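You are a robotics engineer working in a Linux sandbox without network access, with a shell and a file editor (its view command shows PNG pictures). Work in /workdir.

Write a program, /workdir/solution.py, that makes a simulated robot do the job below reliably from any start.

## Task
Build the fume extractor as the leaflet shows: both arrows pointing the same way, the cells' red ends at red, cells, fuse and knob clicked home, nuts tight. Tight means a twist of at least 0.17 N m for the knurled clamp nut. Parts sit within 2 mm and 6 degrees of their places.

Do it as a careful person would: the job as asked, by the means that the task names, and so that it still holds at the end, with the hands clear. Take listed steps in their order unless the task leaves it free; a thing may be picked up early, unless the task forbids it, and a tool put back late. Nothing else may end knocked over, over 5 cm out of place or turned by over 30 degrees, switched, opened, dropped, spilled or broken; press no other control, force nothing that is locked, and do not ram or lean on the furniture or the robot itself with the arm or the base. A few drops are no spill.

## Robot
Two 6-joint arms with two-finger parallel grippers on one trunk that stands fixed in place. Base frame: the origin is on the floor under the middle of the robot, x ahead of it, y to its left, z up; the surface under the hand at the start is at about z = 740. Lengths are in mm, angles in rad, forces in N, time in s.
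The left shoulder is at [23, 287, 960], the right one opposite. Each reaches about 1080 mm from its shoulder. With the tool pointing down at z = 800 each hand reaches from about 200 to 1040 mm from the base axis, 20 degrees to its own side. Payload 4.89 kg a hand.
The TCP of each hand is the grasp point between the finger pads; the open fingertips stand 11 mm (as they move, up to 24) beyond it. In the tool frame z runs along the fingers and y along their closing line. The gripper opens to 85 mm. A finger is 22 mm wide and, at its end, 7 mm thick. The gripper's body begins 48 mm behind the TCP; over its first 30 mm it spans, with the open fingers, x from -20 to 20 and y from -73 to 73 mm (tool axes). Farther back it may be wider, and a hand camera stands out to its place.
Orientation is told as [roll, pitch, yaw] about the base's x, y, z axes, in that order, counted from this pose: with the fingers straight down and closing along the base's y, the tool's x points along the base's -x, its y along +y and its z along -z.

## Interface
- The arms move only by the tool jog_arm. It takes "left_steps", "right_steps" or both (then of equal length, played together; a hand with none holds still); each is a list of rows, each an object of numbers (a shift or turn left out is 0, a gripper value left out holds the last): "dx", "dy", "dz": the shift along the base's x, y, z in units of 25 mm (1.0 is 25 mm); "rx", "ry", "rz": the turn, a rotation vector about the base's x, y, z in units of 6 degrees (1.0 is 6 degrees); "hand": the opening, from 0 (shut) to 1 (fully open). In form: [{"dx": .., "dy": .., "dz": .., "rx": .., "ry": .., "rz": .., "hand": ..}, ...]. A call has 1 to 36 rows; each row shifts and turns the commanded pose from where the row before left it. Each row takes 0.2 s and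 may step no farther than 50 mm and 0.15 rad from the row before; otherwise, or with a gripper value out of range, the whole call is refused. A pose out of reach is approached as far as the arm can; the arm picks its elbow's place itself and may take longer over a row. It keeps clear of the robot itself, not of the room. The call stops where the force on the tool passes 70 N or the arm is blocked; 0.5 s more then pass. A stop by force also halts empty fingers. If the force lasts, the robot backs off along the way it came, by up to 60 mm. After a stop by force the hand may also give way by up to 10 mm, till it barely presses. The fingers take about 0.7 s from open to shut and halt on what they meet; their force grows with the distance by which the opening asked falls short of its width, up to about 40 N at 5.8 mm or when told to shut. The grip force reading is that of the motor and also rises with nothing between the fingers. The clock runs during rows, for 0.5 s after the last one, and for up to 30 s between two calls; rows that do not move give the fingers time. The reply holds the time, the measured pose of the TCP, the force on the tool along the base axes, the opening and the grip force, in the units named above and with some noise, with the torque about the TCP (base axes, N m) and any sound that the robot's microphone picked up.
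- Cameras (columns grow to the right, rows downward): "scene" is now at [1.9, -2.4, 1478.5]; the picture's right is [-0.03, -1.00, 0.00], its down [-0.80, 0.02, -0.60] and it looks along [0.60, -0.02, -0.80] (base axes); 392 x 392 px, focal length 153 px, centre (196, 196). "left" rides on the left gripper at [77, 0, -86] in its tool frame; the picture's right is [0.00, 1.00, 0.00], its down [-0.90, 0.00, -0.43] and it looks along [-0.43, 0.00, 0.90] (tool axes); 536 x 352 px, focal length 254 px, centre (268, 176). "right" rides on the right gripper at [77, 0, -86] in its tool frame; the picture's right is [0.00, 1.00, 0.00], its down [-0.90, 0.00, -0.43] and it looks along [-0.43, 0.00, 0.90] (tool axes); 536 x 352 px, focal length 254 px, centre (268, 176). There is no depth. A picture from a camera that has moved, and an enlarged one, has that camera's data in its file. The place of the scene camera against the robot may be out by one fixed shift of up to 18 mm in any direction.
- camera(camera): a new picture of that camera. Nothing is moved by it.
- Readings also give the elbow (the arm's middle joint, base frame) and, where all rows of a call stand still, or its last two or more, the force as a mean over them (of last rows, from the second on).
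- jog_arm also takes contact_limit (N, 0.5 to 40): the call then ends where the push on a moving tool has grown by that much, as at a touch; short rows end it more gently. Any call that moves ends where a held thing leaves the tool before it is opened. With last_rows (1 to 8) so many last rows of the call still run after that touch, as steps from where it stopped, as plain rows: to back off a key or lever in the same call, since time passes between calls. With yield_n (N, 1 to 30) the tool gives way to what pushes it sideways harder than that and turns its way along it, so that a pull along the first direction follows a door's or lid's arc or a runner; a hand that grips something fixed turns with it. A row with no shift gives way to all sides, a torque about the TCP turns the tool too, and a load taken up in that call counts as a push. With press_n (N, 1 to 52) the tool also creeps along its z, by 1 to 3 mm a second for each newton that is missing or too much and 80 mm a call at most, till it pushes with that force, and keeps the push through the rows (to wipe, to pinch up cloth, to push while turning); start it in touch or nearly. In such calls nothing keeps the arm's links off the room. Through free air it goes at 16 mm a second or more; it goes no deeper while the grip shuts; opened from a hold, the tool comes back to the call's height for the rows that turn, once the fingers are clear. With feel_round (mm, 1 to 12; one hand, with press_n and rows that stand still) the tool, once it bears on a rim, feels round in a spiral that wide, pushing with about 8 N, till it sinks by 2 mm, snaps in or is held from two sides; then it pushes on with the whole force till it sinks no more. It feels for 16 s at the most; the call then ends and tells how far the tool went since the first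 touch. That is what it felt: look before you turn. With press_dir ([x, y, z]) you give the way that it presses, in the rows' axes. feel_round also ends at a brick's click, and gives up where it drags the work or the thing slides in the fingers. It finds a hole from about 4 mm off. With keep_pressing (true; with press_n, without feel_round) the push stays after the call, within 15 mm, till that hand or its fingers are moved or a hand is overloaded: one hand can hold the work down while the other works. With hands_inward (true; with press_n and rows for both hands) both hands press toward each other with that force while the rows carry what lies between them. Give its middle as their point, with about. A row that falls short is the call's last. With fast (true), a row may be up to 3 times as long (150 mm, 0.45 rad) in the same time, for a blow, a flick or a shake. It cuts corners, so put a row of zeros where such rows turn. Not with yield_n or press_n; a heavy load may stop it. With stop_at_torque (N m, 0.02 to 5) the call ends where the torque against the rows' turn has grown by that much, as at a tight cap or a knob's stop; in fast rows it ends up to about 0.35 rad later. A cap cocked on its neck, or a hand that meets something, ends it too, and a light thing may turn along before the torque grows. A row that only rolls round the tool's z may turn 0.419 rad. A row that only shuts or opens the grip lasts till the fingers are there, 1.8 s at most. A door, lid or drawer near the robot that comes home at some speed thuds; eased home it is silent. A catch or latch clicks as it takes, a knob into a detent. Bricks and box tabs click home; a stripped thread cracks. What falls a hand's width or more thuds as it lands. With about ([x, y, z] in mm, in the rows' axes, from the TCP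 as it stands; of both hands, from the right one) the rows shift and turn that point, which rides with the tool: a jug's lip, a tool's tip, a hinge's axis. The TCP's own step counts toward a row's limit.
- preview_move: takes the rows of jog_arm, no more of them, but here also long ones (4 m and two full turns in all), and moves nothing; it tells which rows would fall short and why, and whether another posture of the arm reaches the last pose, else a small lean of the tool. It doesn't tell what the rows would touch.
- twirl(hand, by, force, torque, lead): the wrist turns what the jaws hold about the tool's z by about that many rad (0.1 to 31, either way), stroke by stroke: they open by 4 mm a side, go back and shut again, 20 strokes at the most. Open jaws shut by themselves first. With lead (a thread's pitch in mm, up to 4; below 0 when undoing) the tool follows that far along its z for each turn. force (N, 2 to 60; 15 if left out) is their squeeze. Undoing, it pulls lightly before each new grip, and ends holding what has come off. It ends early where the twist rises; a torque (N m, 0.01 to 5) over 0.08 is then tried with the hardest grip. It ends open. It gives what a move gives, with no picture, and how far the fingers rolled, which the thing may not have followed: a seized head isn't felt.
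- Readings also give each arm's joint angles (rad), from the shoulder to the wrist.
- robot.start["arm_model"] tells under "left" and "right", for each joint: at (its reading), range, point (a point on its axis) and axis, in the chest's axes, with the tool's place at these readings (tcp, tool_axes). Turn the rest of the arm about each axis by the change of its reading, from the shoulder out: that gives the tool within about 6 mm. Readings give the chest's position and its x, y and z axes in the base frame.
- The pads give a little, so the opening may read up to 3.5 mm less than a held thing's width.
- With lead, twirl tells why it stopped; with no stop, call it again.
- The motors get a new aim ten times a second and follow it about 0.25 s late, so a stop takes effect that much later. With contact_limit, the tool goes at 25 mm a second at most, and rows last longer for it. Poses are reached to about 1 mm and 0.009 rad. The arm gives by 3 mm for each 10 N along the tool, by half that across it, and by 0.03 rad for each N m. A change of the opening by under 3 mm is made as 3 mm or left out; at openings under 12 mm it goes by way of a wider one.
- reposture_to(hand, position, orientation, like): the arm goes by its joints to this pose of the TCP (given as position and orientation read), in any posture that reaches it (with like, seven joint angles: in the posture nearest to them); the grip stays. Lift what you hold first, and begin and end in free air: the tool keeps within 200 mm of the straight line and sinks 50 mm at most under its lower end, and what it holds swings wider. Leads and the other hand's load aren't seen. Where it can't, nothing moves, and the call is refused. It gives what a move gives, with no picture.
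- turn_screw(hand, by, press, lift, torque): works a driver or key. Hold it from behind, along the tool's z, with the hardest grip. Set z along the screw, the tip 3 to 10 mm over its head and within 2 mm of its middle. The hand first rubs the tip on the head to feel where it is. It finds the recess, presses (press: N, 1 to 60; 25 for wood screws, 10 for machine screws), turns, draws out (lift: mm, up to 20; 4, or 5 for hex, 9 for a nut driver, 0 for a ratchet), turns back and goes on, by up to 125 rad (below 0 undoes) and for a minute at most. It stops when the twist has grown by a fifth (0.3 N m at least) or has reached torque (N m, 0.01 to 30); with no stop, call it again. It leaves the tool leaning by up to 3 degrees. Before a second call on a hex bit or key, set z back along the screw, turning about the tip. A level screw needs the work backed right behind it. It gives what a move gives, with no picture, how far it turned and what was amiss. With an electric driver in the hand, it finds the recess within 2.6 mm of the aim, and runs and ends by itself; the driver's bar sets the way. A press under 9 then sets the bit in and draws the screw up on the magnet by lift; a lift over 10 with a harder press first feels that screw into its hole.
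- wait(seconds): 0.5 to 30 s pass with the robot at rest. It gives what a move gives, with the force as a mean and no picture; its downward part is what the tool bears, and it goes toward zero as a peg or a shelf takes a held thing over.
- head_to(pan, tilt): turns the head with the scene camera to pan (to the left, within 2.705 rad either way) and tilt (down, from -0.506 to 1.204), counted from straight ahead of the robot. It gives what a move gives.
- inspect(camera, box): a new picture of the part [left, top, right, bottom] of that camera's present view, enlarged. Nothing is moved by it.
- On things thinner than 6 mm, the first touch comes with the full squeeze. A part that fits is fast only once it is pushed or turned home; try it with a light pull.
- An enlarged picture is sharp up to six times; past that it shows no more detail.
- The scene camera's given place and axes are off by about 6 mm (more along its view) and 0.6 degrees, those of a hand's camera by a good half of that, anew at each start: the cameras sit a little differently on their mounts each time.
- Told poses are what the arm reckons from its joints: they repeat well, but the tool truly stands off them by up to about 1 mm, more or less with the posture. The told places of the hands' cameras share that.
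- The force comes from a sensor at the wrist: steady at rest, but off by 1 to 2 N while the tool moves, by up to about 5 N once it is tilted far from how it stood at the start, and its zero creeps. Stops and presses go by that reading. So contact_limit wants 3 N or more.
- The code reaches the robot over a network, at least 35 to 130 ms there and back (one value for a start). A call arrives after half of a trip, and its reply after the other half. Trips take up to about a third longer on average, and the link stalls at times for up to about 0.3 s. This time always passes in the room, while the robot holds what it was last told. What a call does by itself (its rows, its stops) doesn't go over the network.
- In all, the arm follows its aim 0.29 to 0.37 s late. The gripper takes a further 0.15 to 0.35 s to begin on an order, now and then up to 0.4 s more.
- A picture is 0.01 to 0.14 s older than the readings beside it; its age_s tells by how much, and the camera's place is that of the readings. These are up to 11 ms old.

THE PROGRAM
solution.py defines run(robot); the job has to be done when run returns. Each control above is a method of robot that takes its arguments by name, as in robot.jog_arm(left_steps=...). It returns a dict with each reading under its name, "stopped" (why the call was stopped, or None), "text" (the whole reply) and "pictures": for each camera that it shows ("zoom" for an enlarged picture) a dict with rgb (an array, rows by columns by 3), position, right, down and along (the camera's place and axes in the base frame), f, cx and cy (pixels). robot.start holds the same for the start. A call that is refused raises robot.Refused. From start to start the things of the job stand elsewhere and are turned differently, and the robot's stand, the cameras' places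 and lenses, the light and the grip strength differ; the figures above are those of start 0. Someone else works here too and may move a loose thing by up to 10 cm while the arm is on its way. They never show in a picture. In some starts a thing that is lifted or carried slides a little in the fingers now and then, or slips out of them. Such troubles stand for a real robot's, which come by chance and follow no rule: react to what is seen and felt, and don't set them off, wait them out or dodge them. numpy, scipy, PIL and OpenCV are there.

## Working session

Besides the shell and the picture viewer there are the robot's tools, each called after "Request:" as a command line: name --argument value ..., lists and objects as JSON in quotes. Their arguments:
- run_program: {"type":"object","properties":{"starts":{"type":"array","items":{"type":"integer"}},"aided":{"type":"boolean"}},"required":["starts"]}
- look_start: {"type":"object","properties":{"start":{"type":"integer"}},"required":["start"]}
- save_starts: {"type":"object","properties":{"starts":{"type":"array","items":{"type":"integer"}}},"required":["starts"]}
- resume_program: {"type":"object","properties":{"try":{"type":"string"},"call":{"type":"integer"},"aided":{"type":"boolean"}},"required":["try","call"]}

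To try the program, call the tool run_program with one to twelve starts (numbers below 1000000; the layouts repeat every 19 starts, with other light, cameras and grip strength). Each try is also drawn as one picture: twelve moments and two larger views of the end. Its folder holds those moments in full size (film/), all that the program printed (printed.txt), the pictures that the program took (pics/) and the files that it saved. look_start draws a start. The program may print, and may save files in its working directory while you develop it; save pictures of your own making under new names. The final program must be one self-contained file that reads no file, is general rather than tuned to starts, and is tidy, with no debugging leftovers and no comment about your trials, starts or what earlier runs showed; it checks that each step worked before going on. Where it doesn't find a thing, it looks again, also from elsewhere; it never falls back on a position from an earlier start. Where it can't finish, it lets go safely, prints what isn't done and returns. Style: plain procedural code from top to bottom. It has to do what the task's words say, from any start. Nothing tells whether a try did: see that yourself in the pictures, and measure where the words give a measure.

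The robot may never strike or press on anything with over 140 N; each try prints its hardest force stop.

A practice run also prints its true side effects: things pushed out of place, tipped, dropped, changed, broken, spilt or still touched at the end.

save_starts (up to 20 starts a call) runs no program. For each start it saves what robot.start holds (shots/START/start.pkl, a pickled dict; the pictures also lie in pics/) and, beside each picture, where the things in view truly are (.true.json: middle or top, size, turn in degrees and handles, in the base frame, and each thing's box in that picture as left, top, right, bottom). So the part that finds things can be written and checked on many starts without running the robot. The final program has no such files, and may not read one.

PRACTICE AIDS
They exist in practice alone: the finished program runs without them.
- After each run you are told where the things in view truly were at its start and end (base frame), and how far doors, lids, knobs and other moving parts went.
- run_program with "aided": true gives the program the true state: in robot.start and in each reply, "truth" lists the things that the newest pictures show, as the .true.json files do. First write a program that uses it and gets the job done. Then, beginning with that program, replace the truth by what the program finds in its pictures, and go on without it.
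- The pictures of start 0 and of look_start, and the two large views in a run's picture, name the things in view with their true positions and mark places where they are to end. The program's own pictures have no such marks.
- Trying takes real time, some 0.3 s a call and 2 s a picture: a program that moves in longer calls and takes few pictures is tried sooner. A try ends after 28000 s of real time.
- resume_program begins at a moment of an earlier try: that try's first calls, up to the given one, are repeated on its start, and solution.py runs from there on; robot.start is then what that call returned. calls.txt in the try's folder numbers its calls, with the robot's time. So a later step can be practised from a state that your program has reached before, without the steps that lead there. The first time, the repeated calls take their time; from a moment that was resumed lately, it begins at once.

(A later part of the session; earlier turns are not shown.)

```bash
cd /workdir; ls; ls src; wc -l src/*; cat build.py
```

```text
__pycache__
ba0.py
bench.py
build.py
cal0L.npy
cal9.pkl
colours.py
dev.py
devtail.py
dv.py
dv2.py
ed.py
fmap.py
fs.py
h0.pkl
hfit.py
hs.py
hv.py
hv2.py
hv3.py
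lg.sh
lib0.py
lib1.py
lib2.py
maprm.py
mfit.py
mfit2.py
mfit3.py
mfit4.py
mon.txt
mont.py
off.py
pfit.py
pics
plans.py
runs
scatter.py
shots
solution.py
src
src_old1
src_old2
src_old3
src_old4
src_old5
src_old6
st.py
start0
t1.py
t10.py
t11.py
t2.py
t3.py
t4.py
t5.py
t6.py
t7.py
t8.py
t9.py
unused.py
x0.py
x1.py
x2.py
x3.py
x4.py
x5.py
x6.py
x7.py
x8.py
xlib.py
xr.py
a_geom.py
ba_parts.py
bb_kinds.py
ca_fit.py
cb_find.py
d_arm.py
e_room.py
f_start.py
g_plan.py
h_jobs.py
  168 src/a_geom.py
   96 src/ba_parts.py
  148 src/bb_kinds.py
  113 src/ca_fit.py
  122 src/cb_find.py
  116 src/d_arm.py
  239 src/e_room.py
  304 src/f_start.py
  287 src/g_plan.py
  195 src/h_jobs.py
 1788 total
"""build.py [experiment.py] : joins src into solution.py, with the development tail and an experiment if one is named"""
import sys, glob
s=''.join(open(f).read() for f in sorted(glob.glob('/workdir/src/*.py')))
if len(sys.argv)>1:
    s+=open('/workdir/devtail.py').read()
    for f in sys.argv[1:]: s+='\n'+open(f).read()
open('/workdir/solution.py','w').write(s); compile(s,'solution.py','exec'); print(s.count('\n'),'lines')
```

```bash
cd /workdir; cat src/g_plan.py
```

```text
# ---------------------------------------------------------------- choosing how to take a part and set it down

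BACK = 14.0  # how far the fingers go in and out along their length
PUSH = hold(np.zeros(3), X, -Z, 0)[0]


def levelled(kind, T):
    """The pose of a lying round part, rolled so that its x axis is level."""
    if kind.round_about is None or kind is NUT or abs(T[2, :3] @ kind.round_about) > 0.7:
        return T
    return min((T @ turn(kind.round_about, degrees) for degrees in range(180)), key=lambda rolled: abs(rolled[2, 0]))


def variants(kind, T):
    return [T @ same for same in kind.alike]


def best_reach(room, hand, poses, way, shorts):
    """The easiest of the part's poses to have the hand at, with the fingers shut on it and open beside it.
    shorts: how far above that pose the hand may stay."""
    options, best = [], SimpleNamespace(cost=np.inf)
    for P in poses:
        T = P @ way.G
        arm = posture(hand, T) if T[2, 2] < -np.cos(np.radians(63)) else None
        if arm is not None and arm.good and posture(hand, shift(z=70) @ T).good:
            camera_low = max(0.0, -T[2, 0])
            cost = angle(T[:3, 2], -Z) / 8 + 6 * camera_low + arm.angles[3] ** 2 / 2 + max(0.0, arm.span - 700) / 25
            options.append((cost, P, T))
    for cost, P, T in sorted(options, key=lambda option: option[0]):
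        if cost + 2 >= best.cost:
            break
        for short, gap in itertools.product(shorts, (6, 4, 2.5)):
            at, wide = shift(z=short) @ T, max(12, round(way.width + 2 * gap)) if way.width else 0
            total = cost + 2 * short + 6 - gap
            if total + 2 >= best.cost:
                continue
            fingers = np.r_[gripper(round(way.width)).fingers, gripper(wide).fingers]
            if clearance(room, carry(at, fingers)) < 0.2:
                continue
            beside = min(clearance(room, carry(shift(z=3) @ at, fingers)),
                         clearance(room, carry(at @ shift(z=-BACK), gripper(wide).fingers)))
            body = min(arm_clearance(room, hand, pose, wide) for pose in (at, at @ shift(z=-BACK)))
            total += 7 / np.clip(beside, 0.1, 3.5) + max(0.0, 6 - body)
            if beside > 0.5 and body >= 2 and total < best.cost:
                best = SimpleNamespace(cost=total, P=P, short=short, wide=wide)
    return best


def spare_holds(kind, T):
    """All manner of holds on a part as it lies at T, good only for moving it to a better place."""
    holds, up, points = [], T[2, :3], kind.crust - kind.middle
    for closing in (X, Y, Z):
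        across, ahead = points @ closing, unit(np.cross(closing, up))
        if abs(closing @ up) > 0.6 or np.ptp(across) > 70:
            continue
        high, half = np.cross(ahead, closing), np.abs(points @ ahead).max()
        faces = [kind.crust[side * across > (side * across).max() - 0.3] for side in (-1, 1)]
        ground, height = kind.middle + (points @ high).min() * high, np.ptp(points @ high)
        rises = (1.3,) if height < 8 else (1.3, height / 3, height - 8)
        for degrees, side, along, rise in itertools.product((0, 30, 55), (-1, 1), np.linspace(6 - half, half + 16, 7), rises):
            for way in leaning(ground + rise * high + side * along * ahead, closing, high, side * ahead, degrees,
                               np.ptp(across), degrees / 6, height < 8):
                tip = way.G @ shift(z=fingertip(way.width))
                pressed = [p[(np.abs(p[:, 0]) < PAD_HALF - 1) & (p[:, 2] < -0.5) & (p[:, 2] > -35)]
                           for p in (carry(inv(tip), face) for face in faces)]
                if all(len(p) > 1 and np.ptp(p, axis=0).max() > 3.5 for p in pressed):
                    lever = np.vstack(pressed).mean(0) - carry(inv(tip), kind.middle)
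                    way.cost, way.give = way.cost + np.hypot(lever[0], lever[2]), 0
                    holds.append(way)
    return sorted(holds, key=lambda way: way.cost)


def best_plan(part, poses, goals, shorts, holds):
    """The best hand and hold for bringing the part from one of its like poses to one of the goals, or None."""
    room, best, least = obstacles(part), None, np.inf
    for way, hand in itertools.product(holds, SIDE):
        cost = way.cost + 2 * (S.working != hand) + 6 * sum(way is failed for failed in part.failed)
        if cost + 7 < least:
            take = best_reach(room, hand, poses, way, range(way.give + 1))
            cost += take.cost
            if cost + 4 < least:
                cost += best_reach(room, hand, goals, way, shorts).cost
                if cost < least:
                    best, least = SimpleNamespace(cost=cost, hand=hand, way=way, take=take), cost
    return best


def free_place(part):
    """A roomy place on the table in front of the board, in easy reach of both arms."""
    space = cv2.distanceTransform((obstacles(part)[0] < table_height() + 1).astype(np.uint8), cv2.DIST_L2, 3)
    places = carry(S.board, [(x, y, -BOARD) for x in (-230, -260, -290) for y in range(-200, 201, 25)])
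    return max(places, key=lambda place: min(space[map_cell(place)], 75) - 0.1 * np.linalg.norm(place[:2] - (480, 0)))


def resting_poses(part, up):
    """Poses in which a part can be set down with this axis up. On its side, its top is to point away from the robot."""
    kind = part.kind
    if kind.thick and up is Z:
        return [T for berth in free_berths(kind) for T in variants(kind, berth)]
    rest = upright(up) @ frame(-kind.middle)
    place = frame(free_place(part) - Z * carry(rest, kind.model.hull)[:, 2].min())
    yaws = (0,) if up is kind.round_about else range(120, 241, 30) if up is X else range(0, 360, 30)
    return [T for yaw in yaws for T in variants(kind, place @ turn(Z, yaw) @ rest)]


# ---------------------------------------------------------------- taking, holding and letting go

def grips(hand, width):
    return max(1.2, width - 4.5) < reading(hand, "opening") < width + 2.5


def close_in(hand, grasp, way, wide):
    """Brings the open fingers round the part; for a flat part, till they are just clear of the ground."""
    move(hand, grasp @ shift(z=-BACK), stride=10)
    if not way.low:
        return not move(hand, grasp, stride=3, rest=2, contact_limit=6) or np.linalg.norm((tool(hand) - grasp)[:3, 3]) < 2
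    growth = fingertip(way.width) - fingertip(wide)
    touch = grasp @ shift(z=growth)
    if move(hand, shift(z=2) @ touch, stride=3, rest=2, contact_limit=8):
        return False
    move(hand, shift(z=-5) @ touch, stride=0.5, contact_limit=3)
    move(hand, shift(z=0.6) @ tool(hand) @ shift(z=-growth), rest=1)
    return True


def caught():
    """Whether a light pull shows that the held part is fast in the housing, which would come along if it were lifted."""
    hand = S.held.hand
    start = tool(hand)
    if np.abs(carry(inv(S.housing) @ held_pose(), S.held.kind.middle)[:2]).max() > 80:
        return False
    move(hand, shift(z=5) @ start, stride=2, rest=3)
    fast = felt(hand)[2] < -3.5
    if fast:
        move(hand, start, stride=2)
    return fast


def take(part, plan):
    """Picks the part up. Where it has been moved meanwhile, or is missed, the hand comes away empty."""
    hand, way, kind, lifted = plan.hand, plan.way, part.kind, shift(z=plan.take.short)
    if not approach(hand, lifted @ plan.take.P @ way.G @ shift(z=-BACK - 6), plan.take.wide):
        return False
    view = picture(hand, carry(part.T, kind.model.hull), 8)
    level = frame(kind.middle, plan.take.P[:3, :3].T)
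    found = settle(kind, plan.take.P, [view], things(part), (1, 1, 0.3, 0.3, 0.3, 1), pivot=level)
    if found.worth < 0.4 * part.worth:
        return False
    if close_in(hand, lifted @ found.T @ way.G, way, plan.take.wide):
        set_grip(hand, 0)
    if not grips(hand, way.width):
        let_go(plan.take.wide)
        return False
    G = inv(found.T) @ tool(hand)
    S.held = SimpleNamespace(kind=kind, hand=hand, width=way.width, G=G @ shift(y=inv(G)[1] @ [*kind.middle, 1]))
    lose(part, found.T)
    return not caught() and not move(hand, shift(z=22) @ tool(hand), stride=6) and grips(hand, way.width)


def check_hold():
    """Measures in new pictures how the part sits in the fingers. Tells whether it is still there."""
    held, kind, hand = S.held, S.held.kind, S.held.hand
    if not grips(hand, held.width):
        return False
    hull, others = carry(held_pose(), kind.model.hull), things()
    views = [picture(hand, hull, 9)] + side_views(hull)
    pads = tool(hand) @ shift(z=fingertip(held.width) - 5)
    slid = [about(pads[:3, 3], turn(pads[:3, 1], degrees), held_pose()) for degrees in range(-24, 25, 4)]
    rough = best_match(match(kind.model, kind.paint, T, views, 1.2, (8, 0, 8), others, pads[:3, :3]) for T in slid)
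    kept, moved = (settle(kind, T, views, others, play * np.array([1, 0.4, 1, 0.6, 2.5, 0.6]), pivot=inv(T) @ pads)
                   for T, play in ((held_pose(), 0.4), (rough, 1.5)))
    found = moved if moved.worth > kept.worth + 0.02 else kept
    if found.worth > 0.2:
        held.G = inv(found.T) @ tool(hand)
    return found.worth > 0.2


def let_go(wide):
    S.held = None
    set_grip(S.working, wide)
    move(S.working, tool(S.working) @ shift(z=-BACK), stride=7)


def put_down(part):
    """Sets down whatever is in the fingers, the right way up if the hand can manage that."""
    held, hand, kind = S.held, S.held.hand, part.kind
    set_grip(hand, 0)
    room, wide = obstacles(), min(FULL_OPENING, opening(hand) + 12)
    if reading(hand, "opening") > 1.2 and not caught():
        for up in kind.ups:
            reach = best_reach(room, hand, resting_poses(part, up), held, range(0, 12, 2))
            if reach.cost < np.inf and travel(hand, shift(z=40) @ reach.P @ held.G):
                wide = max(reach.wide, opening(hand) + 5)
                break
        else:
            travel(hand, frame(free_place(part) + 80 * Z - held_pose()[:3, 3]) @ tool(hand))
        points = carry(held_pose(), kind.crust)
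        gap = (points[:, 2] - room[0][map_cell(points)]).min() if up is not Z or not kind.thick else 40
        if gap < 7 or not move(hand, shift(z=6 - gap) @ tool(hand), stride=5, rest=2, contact_limit=8):
            move(hand, shift(z=-14) @ tool(hand), stride=1, contact_limit=3)
    points = carry(held_pose(), kind.crust)
    fall = 0 if grips(hand, held.width) else (points[:, 2] - room[0][map_cell(points)]).min()
    part.T = part.last = shift(z=-fall) @ held_pose()
    let_go(wide)


def best_shove(part, hand):
    """The way to slide the part to where it has the most room, or None: pushed from the side, or, a plate, drawn by its top."""
    room, crowded, fingers = obstacles(part), obstacles(), gripper(0).fingers
    flat = part.kind.thick and abs(part.T[2, 1]) > 0.8
    points, floor = carry(shift(z=3 if flat else 1.5) @ part.T, part.kind.crust), cv2.erode(room[0], np.ones((3, 3)))
    foot = np.r_[points.mean(0)[:2], points[:, 2].min()]
    spaces = [cv2.distanceTransform((room[0] < level).astype(np.uint8), cv2.DIST_L2, 3) for level in (foot[2], foot[2] + 40)]
    ways = [(False, 0), (False, -6), (False, 6)] + ([(True, 0)] if flat else [])
    options = []
    for heading, spin, (drawn, aside) in itertools.product(spins(Z, 24), spins(Z, 4), ways):
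        way = heading[:3, 0]
        back = ((points - foot) @ way).min()
        spots = [shift(z=up) for up in range(2, 50, 3)] if drawn else [shift(back - gap, aside) for gap in (8, 10, 13)]
        starts = (frame(foot) @ heading @ spot @ spin @ PUSH.G for spot in spots)
        start = next((T for T in starts if clearance(crowded, carry(T, fingers)) > 1.2), None)
        for length in range(0, 0 if start is None else 30 if drawn else 60, 5):
            T, moved = frame(length * way) @ start, points + length * way
            blocked = (moved[:, 2] < floor[map_cell(moved)]).any()
            falls = floor[map_cell(moved.mean(0))] < floor[map_cell(foot)] - 2 and not drawn
            if blocked or falls or clearance(room, carry(T, fingers)) < 1 or arm_clearance(room, hand, T, 0) < 2:
                break
            gain = sum(min(space[map_cell(moved)].min(), most) for space, most in zip(spaces, (25, 45)))
            cost = length / 20 + abs(aside) / 3 + abs(posture(hand, T).angles[3]) + 3 * drawn
            options += [SimpleNamespace(worth=gain - cost, start=start, way=length * way, drawn=drawn)] * (length >= 10)
    return max(options, key=lambda option: option.worth, default=None)


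def shove(part):
    """Slides a part that the fingers cannot get round into the open. Tells whether it found a way."""
    hand = hand_for(part.T[:3, 3])
    plan = best_shove(part, hand)
    if plan is not None and approach(hand, plan.start, 0):
        if plan.drawn:
            move(hand, shift(z=-12) @ plan.start, stride=1, contact_limit=3)
            move(hand, frame(plan.way) @ tool(hand), stride=2, press_n=4, press_dir=[0, 0, -1])
        else:
            move(hand, frame(plan.way) @ plan.start, stride=2, contact_limit=5)
        part.T = frame((tool(hand) - plan.start)[:3, 3] * (1, 1, 0)) @ part.T
        move(hand, frame(BACK * Z - 3 * unit(plan.way) * (not plan.drawn)) @ tool(hand), stride=7)
    return plan is not None


def moving_plan(part):
    """A plan for setting the part down in the open, as near to the right way up as can be, or None."""
    kind, T = part.kind, levelled(part.kind, part.T)
    for spare, up in itertools.product((False, True), kind.ups):
        poses, holds = ([T], spare_holds(kind, T)) if spare else (variants(kind, T), kind.holds)
        plan = best_plan(part, poses, resting_poses(part, up), range(3), holds)
        if plan is not None:
            return plan
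    return None


def in_the_way(part):
    """A loose neighbour without which the part could be moved, or None."""
    for other in loose_parts():
        T = other.T
        if other is not part and T is not None and cdist(carry(T, other.kind.crust), carry(part.T, part.kind.crust)).min() < 40:
            other.T = None
            plan = moving_plan(part)
            other.T = T
            if plan is not None:
                return other
    return None


def rearrange(part):
    """Turns over or moves a part that cannot be built in as it lies, or else its neighbour. Tells whether it found a way."""
    moved, plan = part, moving_plan(part)
    if plan is None:
        moved = in_the_way(part)
        plan = moving_plan(moved) if moved is not None and study(moved, FAIR) else None
    if plan is None:
        return shove(part)
    if not take(moved, plan):
        moved.failed.append(plan.way)
    if S.held is not None:
        put_down(moved)
    return True
```

```bash
cd /workdir; cat src/h_jobs.py
```

```text
# ---------------------------------------------------------------- building a part in

def step(name, kind, seat, entry, rest=0.0, shorts=(0,), force=0):
    """seat: the part's place in the housing's axes. entry: how high above it the part first meets its guides.
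    rest: how high it sits before it is fastened. shorts: how far above the seat it may be let go. force: what clicks it home."""
    return SimpleNamespace(name=name, kind=kind, seat=seat, entry=entry, rest=rest, shorts=shorts, force=force,
                           fast=False, pushes=0)


def slot_step(name, kind, slot):
    return step(name, kind, shift(DUCT_X, SLOTS[slot][0], 34), 61, shorts=range(0, 30 if kind.thick else 7))


STEPS = [slot_step("fan", FAN, 1), slot_step("dust filter", DUST, 4), slot_step("pleated filter", PLEATED, 3),
         slot_step("carbon filter", CARBON, 2), slot_step("outlet guard", GUARD, 0), slot_step("inlet guard", GUARD, 5),
         step("inner cell", CELL, shift(*HOLDERS[0], 17) @ shift(y=0.7), 15, 7, range(0, 7, 2), 16),
         step("outer cell", CELL, shift(*HOLDERS[1], 17) @ shift(y=0.7), 15, 7, range(0, 7, 2), 16),
         step("fuse", FUSE, shift(*SOCKET, 25.6), 6.5, 1.2, range(3), 26),
         step("knob", KNOB, shift(*SHAFT, 25.2), 10.1, 1, range(3), 16),
         step("cover", COVER, shift(DUCT_X, 0, 65.3), 8.5),
         step("near nut", NUT, shift(*STUDS[0], 69.3), 5, 3.8), step("far nut", NUT, shift(*STUDS[1], 69.3), 5, 3.8)]
TIGHT = 0.24


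def height_over(seat):
    middle = S.held.kind.middle
    return carry(inv(S.housing) @ held_pose(), middle)[2] - carry(seat, middle)[2]


def line_up(seat, height):
    """Brings the held part to a height above its seat, and corrects by sight till it stands right over it or touches."""
    hand, hull = S.held.hand, S.held.kind.model.hull
    for _ in range(4):
        goal = S.housing @ shift(z=height) @ seat @ S.held.G
        if move(hand, shift(z=4) @ goal, stride=10) or move(hand, goal, stride=4, rest=3):
            return False
        if not check_housing() or not check_hold():
            return False
        error = carry(inv(S.housing) @ held_pose(), hull) - carry(shift(z=height) @ seat, hull)
        if (np.abs(error) < (0.4, 0.4, 1.2)).all() or np.linalg.norm(felt(hand)) > 3:
            break
    return True


def sink(seat, entry, lowest):
    """Lowers the held part into its guides till it meets something or has come down to the lowest height."""
    hand = S.held.hand
    for height, stride, limit in ((entry - 6, 1, 4), (lowest + 5, 4, 8), (lowest, 1, 4)):
        way_down = height_over(seat) - max(height, lowest)
        if way_down > 0.5 and move(hand, shift(z=-way_down) @ tool(hand), stride=stride, contact_limit=limit):
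            break
    return height_over(seat)


def coaxial(G):
    """Whether a nut held this way turns about its own axis with the wrist."""
    return angle(G[:3, 2], -Z) < 4 and np.linalg.norm((G @ [0, 0, fingertip(23) - 5, 1])[:2]) < 1.2


def put_in(part, job):
    """Carries the held part to its seat, fastens it if the hold allows, and lets go. Tells whether it got in."""
    held, hand = S.held, S.held.hand
    shorts = [*job.shorts, job.shorts[-1] + 1]
    put = best_reach(obstacles(), hand, variants(job.kind, S.housing @ job.seat), held, shorts)
    if put.cost == np.inf or not travel(hand, shift(z=job.entry + 16) @ put.P @ held.G, rest=2):
        return False
    if not check_housing() or not check_hold() or (job.kind is NUT and not coaxial(held.G)):
        return False
    near = [P for P in variants(job.kind, S.housing @ job.seat) if np.linalg.norm(difference(inv(P) @ held_pose())[3:]) < 0.6]
    put = best_reach(obstacles(), hand, near, held, shorts)
    if put.cost == np.inf:
        return False
    seat, lowest, clicks = inv(S.housing) @ put.P, put.short or -2, S.clicks
    for attempt in range(3):
        if not line_up(seat, job.entry + 3):
            return False
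        height = sink(seat, job.entry, lowest)
        if height > job.entry - 3 > job.rest and attempt and grips(hand, held.width):
            call("jog_arm", **{hand + "_steps": [STILL] * 3}, press_n=6, press_dir=[0, 0, -1], feel_round=2)
            press(hand, ())
            height = sink(seat, job.entry, lowest)
        if not grips(hand, held.width):
            return False
        if height < max(job.rest, put.short) + 2.5 or caught():
            break
        move(hand, shift(z=job.entry + 7 - height_over(seat)) @ tool(hand), stride=6)
    else:
        return False
    if job.kind is NUT:
        job.fast = screw_down(hand)
    elif S.clicks > clicks:
        job.fast = True
    elif job.force and put.short == 0 and angle(tool(hand)[:3, 2], -Z) < 32:
        job.fast = press(hand, (job.force, 26))
    part.T, job.pushes = S.housing @ seat, 0
    let_go(put.wide if job.kind is not NUT else opening(hand))
    return True


def bring(part, job):
    """Takes the part and builds it in, or else leaves it lying better. Tells whether there was any way to take it."""
    holds = [way for way in job.kind.holds if job.kind is not NUT or coaxial(way.G)]
    poses = variants(job.kind, levelled(job.kind, part.T))
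    plan = best_plan(part, poses, variants(job.kind, S.housing @ job.seat), job.shorts, holds)
    if plan is None:
        return rearrange(part)
    job.fast = False
    if not (take(part, plan) and put_in(part, job)):
        part.failed.append(plan.way)
        if S.held is not None:
            put_down(part)
    return True


def screw_down(hand):
    """Twirls the nut under the fingers. Tells whether it got tight."""
    for _ in range(4):
        stopped = call("twirl", hand=hand, by=24, torque=TIGHT, lead=0.8)["stopped"]
        if stopped:
            return "rose to the torque" in stopped
    return False


def fasten(part, job):
    """Comes back to a part that sits in its guides: screws a nut down, and pushes any other home with the shut fingers."""
    hand, room = S.working, obstacles(part)
    if job.kind is NUT:
        way, poses = NUT.holds[0], variants(NUT, S.housing @ shift(z=misfit(part, job)[1]) @ job.seat)
    else:
        top = np.r_[carry(part.T, job.kind.middle)[:2], carry(part.T, job.kind.model.hull)[:, 2].max()]
        way, poses = PUSH, [frame(top, S.housing[:3, :3]) @ spin for spin in spins(Z, 8)]
    reach = best_reach(room, hand, poses, way, range(2))
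    if reach.cost == np.inf or not approach(hand, reach.P @ way.G @ shift(z=-BACK if job.kind is NUT else -6), reach.wide):
        return
    if job.kind is NUT:
        job.fast = close_in(hand, reach.P @ way.G, way, reach.wide) and screw_down(hand)
    else:
        move(hand, tool(hand) @ shift(z=12), stride=1, contact_limit=4)
        press(hand, (job.force, 26, 36) if job.force else (8,))
        job.fast = True
    move(hand, tool(hand) @ shift(z=-BACK), stride=7)


def misfit(part, job):
    """How far the part is off its seat: sideways, upward, and in degrees."""
    kind, T = job.kind, inv(S.housing) @ part.T
    offset = carry(T, kind.middle) - carry(job.seat, kind.middle)
    if kind.round_about is not None:
        tilt = angle(T[:3, :3] @ kind.round_about, job.seat[:3, :3] @ kind.round_about)
    else:
        tilt = np.degrees(min(np.linalg.norm(difference(inv(job.seat) @ V)[3:]) for V in variants(kind, T)))
    return np.hypot(offset[0], offset[1]), offset[2], tilt


def build_in(job):
    """Goes on from whatever it sees till a part sits fast in the seat. Tells whether it does."""
    searches = 0
    for _ in range(24):
        parts = [part for part in loose_parts() if part.kind is job.kind]
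        if any(part.T is None for part in parts) and searches < 6:
            searches += 1
            survey(job.kind)
        parts = [part for part in parts if part.T is not None]
        if not parts and searches == 6:
            return False
        part = min(parts, key=lambda part: misfit(part, job)[0] + 15 * len(part.failed), default=None)
        if part is None or not study(part, 0.55 if searches < 3 else 0.4):
            continue
        if misfit(part, job)[0] < 10:
            check_housing()
        sideways, up, tilt = misfit(part, job)
        if sideways < 5 and up < 1.5 and tilt < 5 and (job.fast or not job.rest):
            part.built = True
            return True
        if sideways < 5 and tilt < 15 and up < max(job.rest + 2.5, job.entry - 6) and job.pushes < 3:
            job.pushes += 1
            fasten(part, job)
        elif not bring(part, job) or (part.T is not None and misfit(part, job)[0] > 5 and len(part.failed) % 4 == 3):
            lose(part, part.T)
    return False


def run(robot):
    wake(robot)
    if not get_ready():
        print("Not done: nothing is built, for the housing was not found.")
        return
    S.parts = [SimpleNamespace(kind=job.kind, T=None, last=None, worth=0.0, built=False, failed=[]) for job in STEPS]
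    left = list(STEPS)
    while left and build_in(left[0]):
        left.pop(0)
    park(S.working)
    print("Not done: " + ", ".join(job.name for job in left) + "." if left else "The fume extractor is built.")
```

```bash
cd /workdir; cat src/d_arm.py src/e_room.py
```

```text
# ---------------------------------------------------------------- the arms

SIDE, OTHER = {"left": 1, "right": -1}, {"left": "right", "right": "left"}
DOWN = frame(R=np.diag([-1.0, 1.0, -1.0]))
STILL = {"dx": 0.0}
UPPER_ARM, FOREARM, WRIST_OFFSET, WRIST, HAND = 425.0, 392.0, 134.0, 100.0, 242.0


def call(name, **arguments):
    """Makes a call and notes its readings and clicks. One that is refused counts as stopped."""
    try:
        reply = getattr(S.robot, name)(**arguments)
    except S.robot.Refused as refusal:
        return {"stopped": f"refused: {refusal}"}
    if "left_position" in reply:
        S.now = reply
    S.clicks += any(line.startswith("heard") and ("snap" in line or "click" in line) for line in reply["text"].splitlines())
    return reply


def reading(hand, name):
    return np.array(S.now[hand + "_" + name], float)


def tool(hand):
    """The tool's pose, counted the way that its camera's place is."""
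    R = Rotation.from_euler("xyz", reading(hand, "orientation")).as_matrix()
    return frame(reading(hand, "position") + S.offset[hand], R) @ DOWN


def opening(hand):
    return int(round(float(reading(hand, "opening"))))


def jaws(hand):
    """How far apart the pads' faces are."""
    return round(S.held.width) if S.held is not None and S.held.hand == hand else max(0, opening(hand))


def held_pose():
    return tool(S.held.hand) @ inv(S.held.G)


def shoulder_of(hand):
    return np.add(S.robot.start["arm_model"][hand]["point"][0], S.robot.start["chest position"])


def posture(hand, T):
    """How the arm stands, elbow up, with its tool at T: its angles, its links, and whether it gets there."""
    side, z, shoulder = SIDE[hand], T[:3, 2], shoulder_of(hand)
    wrist = T[:3, 3] - HAND * z
    out = wrist - shoulder
    radius = max(np.hypot(out[0], out[1]), WRIST_OFFSET)
    heading = np.arctan2(out[1], out[0]) + side * np.arcsin(WRIST_OFFSET / radius)
    ahead, across = np.array([[np.cos(heading), np.sin(heading), 0], [-np.sin(heading), np.cos(heading), 0]])
    link = unit(np.cross(z, across))
    inner = wrist - WRIST * link
    end = inner + side * WRIST_OFFSET * across
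    span = np.linalg.norm(end - shoulder)
    bend = np.arccos(np.clip((UPPER_ARM ** 2 + span ** 2 - FOREARM ** 2) / (2 * UPPER_ARM * span), -1, 1))
    rise = np.arctan2((end - shoulder)[2], (end - shoulder) @ ahead) + bend
    elbow = shoulder + UPPER_ARM * (np.cos(rise) * ahead + np.sin(rise) * Z)
    angles = np.array([heading, -np.arctan2(link[2], link @ ahead), np.arcsin(np.clip(z @ across, -1, 1)),
                       np.arctan2(np.cross(link, T[:3, 0]) @ z, -link @ T[:3, 0])])
    links = [(elbow, end), (end + side * 20 * across, inner), (inner - 20 * link, wrist), (wrist - 20 * z, wrist + 70 * z)]
    good = 240 < span < UPPER_ARM + FOREARM - 8 and radius > 260 and abs(angles[2]) < 1.25 and abs(angles[3]) < 2.88
    return SimpleNamespace(angles=angles, links=links, span=span, good=good)


def between(hand, A, B, stride):
    """Poses from A to B on a straight line, the wrist turning the way that its joints allow."""
    a, b = posture(hand, A).angles, posture(hand, B).angles
    shares = np.linspace(0, 1, 9)

    def pose(share):
        angles = a + share * (b - a)
        R = Rotation.from_euler("ZYX", angles[:3]) * Rotation.from_rotvec(Z * angles[3])
        return frame(A[:3, 3] + share * (B - A)[:3, 3], R.as_matrix()) @ DOWN

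    swing = 8 * max(np.linalg.norm(difference(inv(pose(s)) @ pose(t))[3:]) for s, t in zip(shares, shares[1:]))
    count = int(np.ceil(max(1, np.linalg.norm((B - A)[:3, 3]) / stride, swing / 0.14)))
    return [pose((k + 1) / count) for k in range(count)]


def row(A, B):
    turned = Rotation.from_matrix(B[:3, :3] @ A[:3, :3].T).as_rotvec(degrees=True)
    return dict(zip(("dx", "dy", "dz", "rx", "ry", "rz"), np.r_[(B - A)[:3, 3] / 25, turned / 6].tolist()))


def move(hand, *goals, stride=45.0, width=None, rest=0, **options):
    """Takes the tool through the goals, with a pause at each corner. Tells whether it was stopped."""
    rows, pose = [], tool(hand)
    for goal in goals:
        poses = [pose] + between(hand, pose, goal, stride)
        rows += [STILL] * bool(rows) + [row(A, B) for A, B in zip(poses, poses[1:])]
        pose = goal
    rows += [STILL] * rest
    if width is not None:
        rows[0] = dict(rows[0], hand=float(width / FULL_OPENING))
    return any(call("jog_arm", **{hand + "_steps": rows[first:first + 36]}, **options)["stopped"]
               for first in range(0, len(rows), 36))


def set_grip(hand, width):
    call("jog_arm", **{hand + "_steps": [{"hand": float(np.clip(width / FULL_OPENING, 0, 1))}]})


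def press(hand, forces):
    """Presses straight down with one force after another till something clicks, then eases off. Tells whether it clicked."""
    clicks, rows = S.clicks, {hand + "_steps": [STILL] * 7}
    for force in forces:
        if S.clicks == clicks:
            call("jog_arm", **rows, press_n=force, press_dir=[0, 0, -1])
    call("jog_arm", **rows, press_n=2, press_dir=[0, 0, -1])
    return S.clicks > clicks


# ---------------------------------------------------------------- what is in the way

MAP_CORNER, MAP_SIZE, REACHES = np.array([-480, -700]), (900, 1400), np.array([0, 1, 2, 3, 4, 6, 9])
SHARED, SIDE_WALL, BACK_WALL = 330.0, 735.0, 330.0  # how far from the board's middle an arm may go: across, outward, ahead
SHOULDER = 275.0  # how near it may come to the other arm's first axis
LINK_SKIN = 50 * np.r_[ring(1, 0, sides=10), ring(0.7, -0.7, sides=8), [-Z]]


def things(without=None):
    """The models and poses of all that is known to lie about."""
    return [(HOUSING, S.housing), (FIXTURES, S.board), (LEAFLET, S.board)] + [
        (part.kind.model, part.T) for part in S.parts if part is not without and part.T is not None]


def map_cell(points):
    cell = np.round(np.asarray(points)[..., :2] - S.board[:2, 3] - MAP_CORNER).astype(int)
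    return np.clip(cell[..., 0], 0, MAP_SIZE[0] - 1), np.clip(cell[..., 1], 0, MAP_SIZE[1] - 1)


def map_places(x, y):
    return np.stack(np.meshgrid(x, y, indexing="ij"), -1) + S.board[:2, 3] + MAP_CORNER


def table_height():
    return S.board[2, 3] - BOARD


def obstacles(without=None):
    """The height of everything, millimetre by millimetre, and the greatest height within each of the reaches."""
    heights = S.cloth + np.float32(table_height())
    for model, T in things(without):
        for corners, planes in zip(model.corners, model.planes):
            corners, normals = carry(T, corners), planes[:, :3] @ T[:3, :3].T
            x, y = map_cell(corners)
            covered = np.zeros((np.ptp(x) + 1, np.ptp(y) + 1), np.uint8)
            cv2.fillConvexPoly(covered, cv2.convexHull(np.c_[y - y.min(), x - x.min()].astype(np.int32)), 1)
            up = normals[:, 2] > 0.2
            places = map_places(np.arange(x.min(), x.max() + 1), np.arange(y.min(), y.max() + 1))
            tops = ((normals @ T[:3, 3] - planes[:, 3])[up] - places @ normals[up, :2].T) / normals[up, 2]
            region = heights[x.min():x.max() + 1, y.min():y.max() + 1]
            np.maximum(region, covered * np.minimum(tops.min(2, initial=9999), corners[:, 2].max()), out=region)
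    return np.array([cv2.dilate(heights, cv2.getStructuringElement(cv2.MORPH_ELLIPSE, (2 * r + 1,) * 2)) for r in REACHES])


def clearance(room, points):
    """About how near the points come to anything, up to the largest reach; below 0 if they are inside."""
    x, y = map_cell(points)
    above = (points[:, 2] - room[:, x, y]).min(1)
    return min(above[0], REACHES[-1], np.hypot(REACHES[:-1], np.maximum(above[1:], 0)).min())


def arm_clearance(room, hand, T, width):
    """The clearance of the gripper's body and the arm's links; below 0 also where the arm cannot or may not go."""
    arm = posture(hand, T)
    if not arm.good:
        return -1.0
    spine = np.vstack([np.linspace(a, b, 2 + int(np.linalg.norm(b - a) / 30)) for a, b in arm.links])
    points = np.r_[carry(T, gripper(width).body), (spine[:, None] + LINK_SKIN).reshape(-1, 3)]
    outward = SIDE[hand] * (points[:, 1] - S.board[1, 3])
    if outward.min() < -SHARED or outward.max() > SIDE_WALL or points[:, 0].max() > S.board[0, 3] + BACK_WALL:
        return -1.0
    return min(clearance(room, points), np.linalg.norm((points - shoulder_of(OTHER[hand]))[:, :2], axis=1).min() - SHOULDER)


def in_free_air(room, hand, T, width, load=np.zeros((0, 3))):
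    lower = shift(z=-8) @ T
    return arm_clearance(room, hand, lower, width) > 5 and clearance(room, carry(lower, np.r_[gripper(width).fingers, load])) > 8


def fly(hand, goal, width=None, rest=0):
    """Takes the tool to the goal: straight up as far as needed, across, and straight down. Tells whether it got there."""
    room, start, widest = obstacles(), tool(hand), max(jaws(hand), round(width or 0))
    load = np.zeros((0, 3)) if S.held is None else carry(inv(S.held.G), S.held.kind.crust)
    lowest = min(start[2, 3], goal[2, 3])
    for level in np.arange(lowest, max(lowest + 1, table_height() + 300), 15):
        up, over = (shift(z=max(0, level - T[2, 3])) @ T for T in (start, goal))
        if all(in_free_air(room, hand, T, widest, load) for T in [up] + between(hand, up, over, 20)):
            break
    if up[2, 3] > start[2, 3] and move(hand, up, stride=30):
        return False
    stopped = move(hand, over, width=width, rest=rest if over[2, 3] == goal[2, 3] else 0)
    if not stopped and over[2, 3] > goal[2, 3]:
        stopped = move(hand, goal, stride=25, rest=rest)
    S.idle_force = reading(hand, "contact_force")
    return not stopped and np.linalg.norm((tool(hand) - goal)[:3, 3]) < 4


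def felt(hand):
    """The force on the resting tool, counted from what it read in free air."""
    return reading(hand, "contact_force") - S.idle_force


def park(hand):
    """Takes the hand aside, to where its camera looks at the housing."""
    fly(hand, aimed(carry(S.board, 70 * Z), 650, -68 * SIDE[hand], 35), FULL_OPENING, rest=2)


def travel(hand, goal, width=None, rest=0):
    """Makes this the working hand, and takes it to the goal."""
    if S.working != hand:
        park(S.working)
        S.working = hand
    return fly(hand, goal, width, rest)


def approach(hand, goal, width=None):
    """Travels to the goal, the last of the way down slowly and ready to stop at a touch."""
    return travel(hand, shift(z=35) @ goal, width) and not move(hand, goal, stride=5, rest=2, contact_limit=10)


# ---------------------------------------------------------------- taking pictures

def view_of(camera, shot):
    rgb = np.asarray(shot["rgb"])
    R = Rotation.from_matrix(np.stack([shot["right"], shot["down"], shot["along"]], 1)).as_matrix()
    smooth = cv2.GaussianBlur((rgb * S.gain[camera]).astype(np.float32), (0, 0), 0.7)
    blinds = [(gripper(jaws(OTHER[camera])).whole, tool(OTHER[camera]), 1.0), (gripper(jaws(camera)).blind, tool(camera), 1.0)]
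    return SimpleNamespace(camera=camera, rgb=rgb, smooth=smooth, told=frame(shot["position"], R), f=shot["f"],
                           middle=np.array([shot["cx"], shot["cy"]]), blinds=blinds, grain=3.0, maps={})


def viewpoint(hand, T):
    """Where a picture would be taken from with the tool at T."""
    shot = S.robot.start["pictures"][hand]
    return SimpleNamespace(camera=hand, rgb=shot["rgb"], told=T @ CAMERA, f=shot["f"], middle=np.array([shot["cx"], shot["cy"]]),
                           blinds=[(gripper(jaws(hand)).blind, T, 1.0)])


def picture(hand, points=None, border=0.0):
    """A new view from a hand's camera, enlarged round the points and a border (mm) if there are any."""
    if points is None:
        shot = call("camera", camera=hand)["pictures"][hand]
    else:
        wide = viewpoint(hand, tool(hand))
        size = np.array(wide.rgb.shape[1::-1])
        pixels = np.clip(project(wide, np.vstack([points + border * step for step in (X, -X, Y, -Y, Z, -Z)])), 0, size)
        span = size * np.clip((np.ptp(pixels, axis=0) / size).max(), 1 / 6, 1)
        corner = np.clip((pixels.min(0) + pixels.max(0) - span) / 2, 0, size - span)
        shot = call("inspect", camera=hand, box=np.r_[corner, corner + span].tolist())["pictures"]["zoom"]
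    R = np.stack([shot["right"], shot["down"], shot["along"]], 1)
    S.offset[hand] = (frame(shot["position"], R) @ inv(CAMERA))[:3, 3] - reading(hand, "position")
    return view_of(hand, shot)


def aimed(point, distance, yaw, tilt=0.0):
    """The tool's pose that puts a point a little above the middle of the picture, clear of the fingers."""
    T = turn(Z, yaw) @ turn(Y, -tilt) @ DOWN
    return frame(point - carry(T @ CAMERA, (0, -0.07 * distance, distance))) @ T


def hand_for(point):
    """The hand on the point's side, or the working one if the point is near the middle."""
    aside = point[1] - S.board[1, 3]
    return S.working if abs(aside) < 100 else "left" if aside > 0 else "right"


def look_at(part):
    """Two close views of the part's place, from well apart directions."""
    point, size = carry(part.T, part.kind.middle), part.kind.size
    hand, room, others, views, used = hand_for(point), obstacles(), things(part), [], []
    spots = point + 0.3 * size * np.r_[ring(1, 0, sides=6), [Z]]
    for _ in range(2):
        options = []
        for yaw, tilt, distance in itertools.product(range(-150, 151, 30), (0, 15), (150 + size, 210 + size)):
            T = aimed(point, distance, yaw, tilt)
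            if all(abs(yaw - other) >= 60 for other in used) and in_free_air(room, hand, T, jaws(hand)):
                shown = len(unhidden(viewpoint(hand, T), spots, np.arange(len(spots)), others))
                swing = abs(abs(yaw - used[-1]) - 90) if used else abs(yaw)
                options.append((swing - 30 * shown + distance - tilt, yaw, T))
        if not options:
            break
        _, yaw, T = min(options, key=lambda option: option[0])
        used.append(yaw)
        travel(hand, T, rest=2)
        views.append(picture(hand, spots, 0.45 * size + 8))
    return views


# ---------------------------------------------------------------- finding the housing and truing the cameras

def biggest_blob(mask):
    count, _, stats, middles = cv2.connectedComponentsWithStats(mask.astype(np.uint8))
    return middles[1 + stats[1:, cv2.CC_STAT_AREA].argmax()] if count > 1 else None


def pads_seen(hand):
    """The pose of the hand's own pads in its camera."""
    pads = gripper(opening(hand)).pads
    view = picture(hand, carry(tool(hand), pads.hull), 9)
    view.blinds = []
    paint = [("black", *skin(solid)) for solid in pads.corners[:2]]
    rough = match(pads, paint, tool(hand), [view], 1.2, (6, 6, 6))[1]
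    found = fit(pads, rough, [view], (4, 4, 4, 0.4, 0.4, 0.4), (2, 1.2, 0.7, 0.5))
    return SimpleNamespace(seen=inv(eye_of(view)) @ found.T, told=view.told, support=found.support)


def housing_in(view, step, slack):
    """Fits the housing to the view, from about where it was; with a step (mm), after a search round that place."""
    others = things()[1:] + ([] if S.held is None else [(S.held.kind.model, held_pose())])
    rough = match(HOUSING, (), S.housing, [view], step, (4, 4, 4), others)[1] if step else S.housing
    found = fit(HOUSING, rough, [view], slack, (2.5, 1.5, 1, 0.6), others)
    return SimpleNamespace(T=found.T, seen=inv(eye_of(view)) @ found.T, told=view.told, support=found.support)


def check_housing():
    """Measures the housing's small play anew with the working hand's camera. Tells whether it is still there."""
    S.housing = S.sites[S.working]
    view = picture(S.working, carry(S.housing, HOUSING.hull), 10)
    found = housing_in(view, 0, (0.25, 0.25, 0.08, 0.02, 0.02, 0.12))
    if found.support > 0.25:
        S.housing = found.T
    return found.support > 0.25


def side_views(points):
    """The waiting hand's view of the points, set right by where it shows the housing."""
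    view = picture(OTHER[S.working], np.r_[points, carry(S.housing, HOUSING.hull)], 6)
    found = housing_in(view, 1.5, (3, 3, 3, 0.3, 0.3, 0.3))
    view.told = S.housing @ inv(found.T) @ view.told
    return [view] if found.support > 0.25 else []


def true_camera(hand, pads, sightings):
    """Sets the camera's mount so that it sees the pads on the hand, and the housing in one place from everywhere."""
    ray = axes(5 * Z, Y, 5 * Z - CAMERA[:3, 3])

    def errors(x):
        mount, housing = nudge(x[:6]), S.housing @ nudge(x[6:])
        rows = [x[:6] / (5, 5, 5, 0.008, 0.008, 0.008)]
        rows += [difference(inv(ray) @ CAMERA @ mount @ p.seen @ ray) / (0.1, 0.1, 0.6, 0.01, 0.01, 0.01) for p in pads]
        rows += [difference(inv(housing) @ s.told @ mount @ s.seen) / (0.5, 0.5, 0.6, 0.003, 0.003, 0.002) for s in sightings]
        return np.concatenate(rows)

    x = least_squares(errors, np.zeros(12), loss="soft_l1", x_scale=np.tile(np.repeat([1, 0.005], 3), 2)).x
    MOUNT[hand] = nudge(x[:6])
    S.housing = S.sites[hand] = S.housing @ nudge(x[6:])
    S.board = S.housing @ shift(z=-FEET)
```

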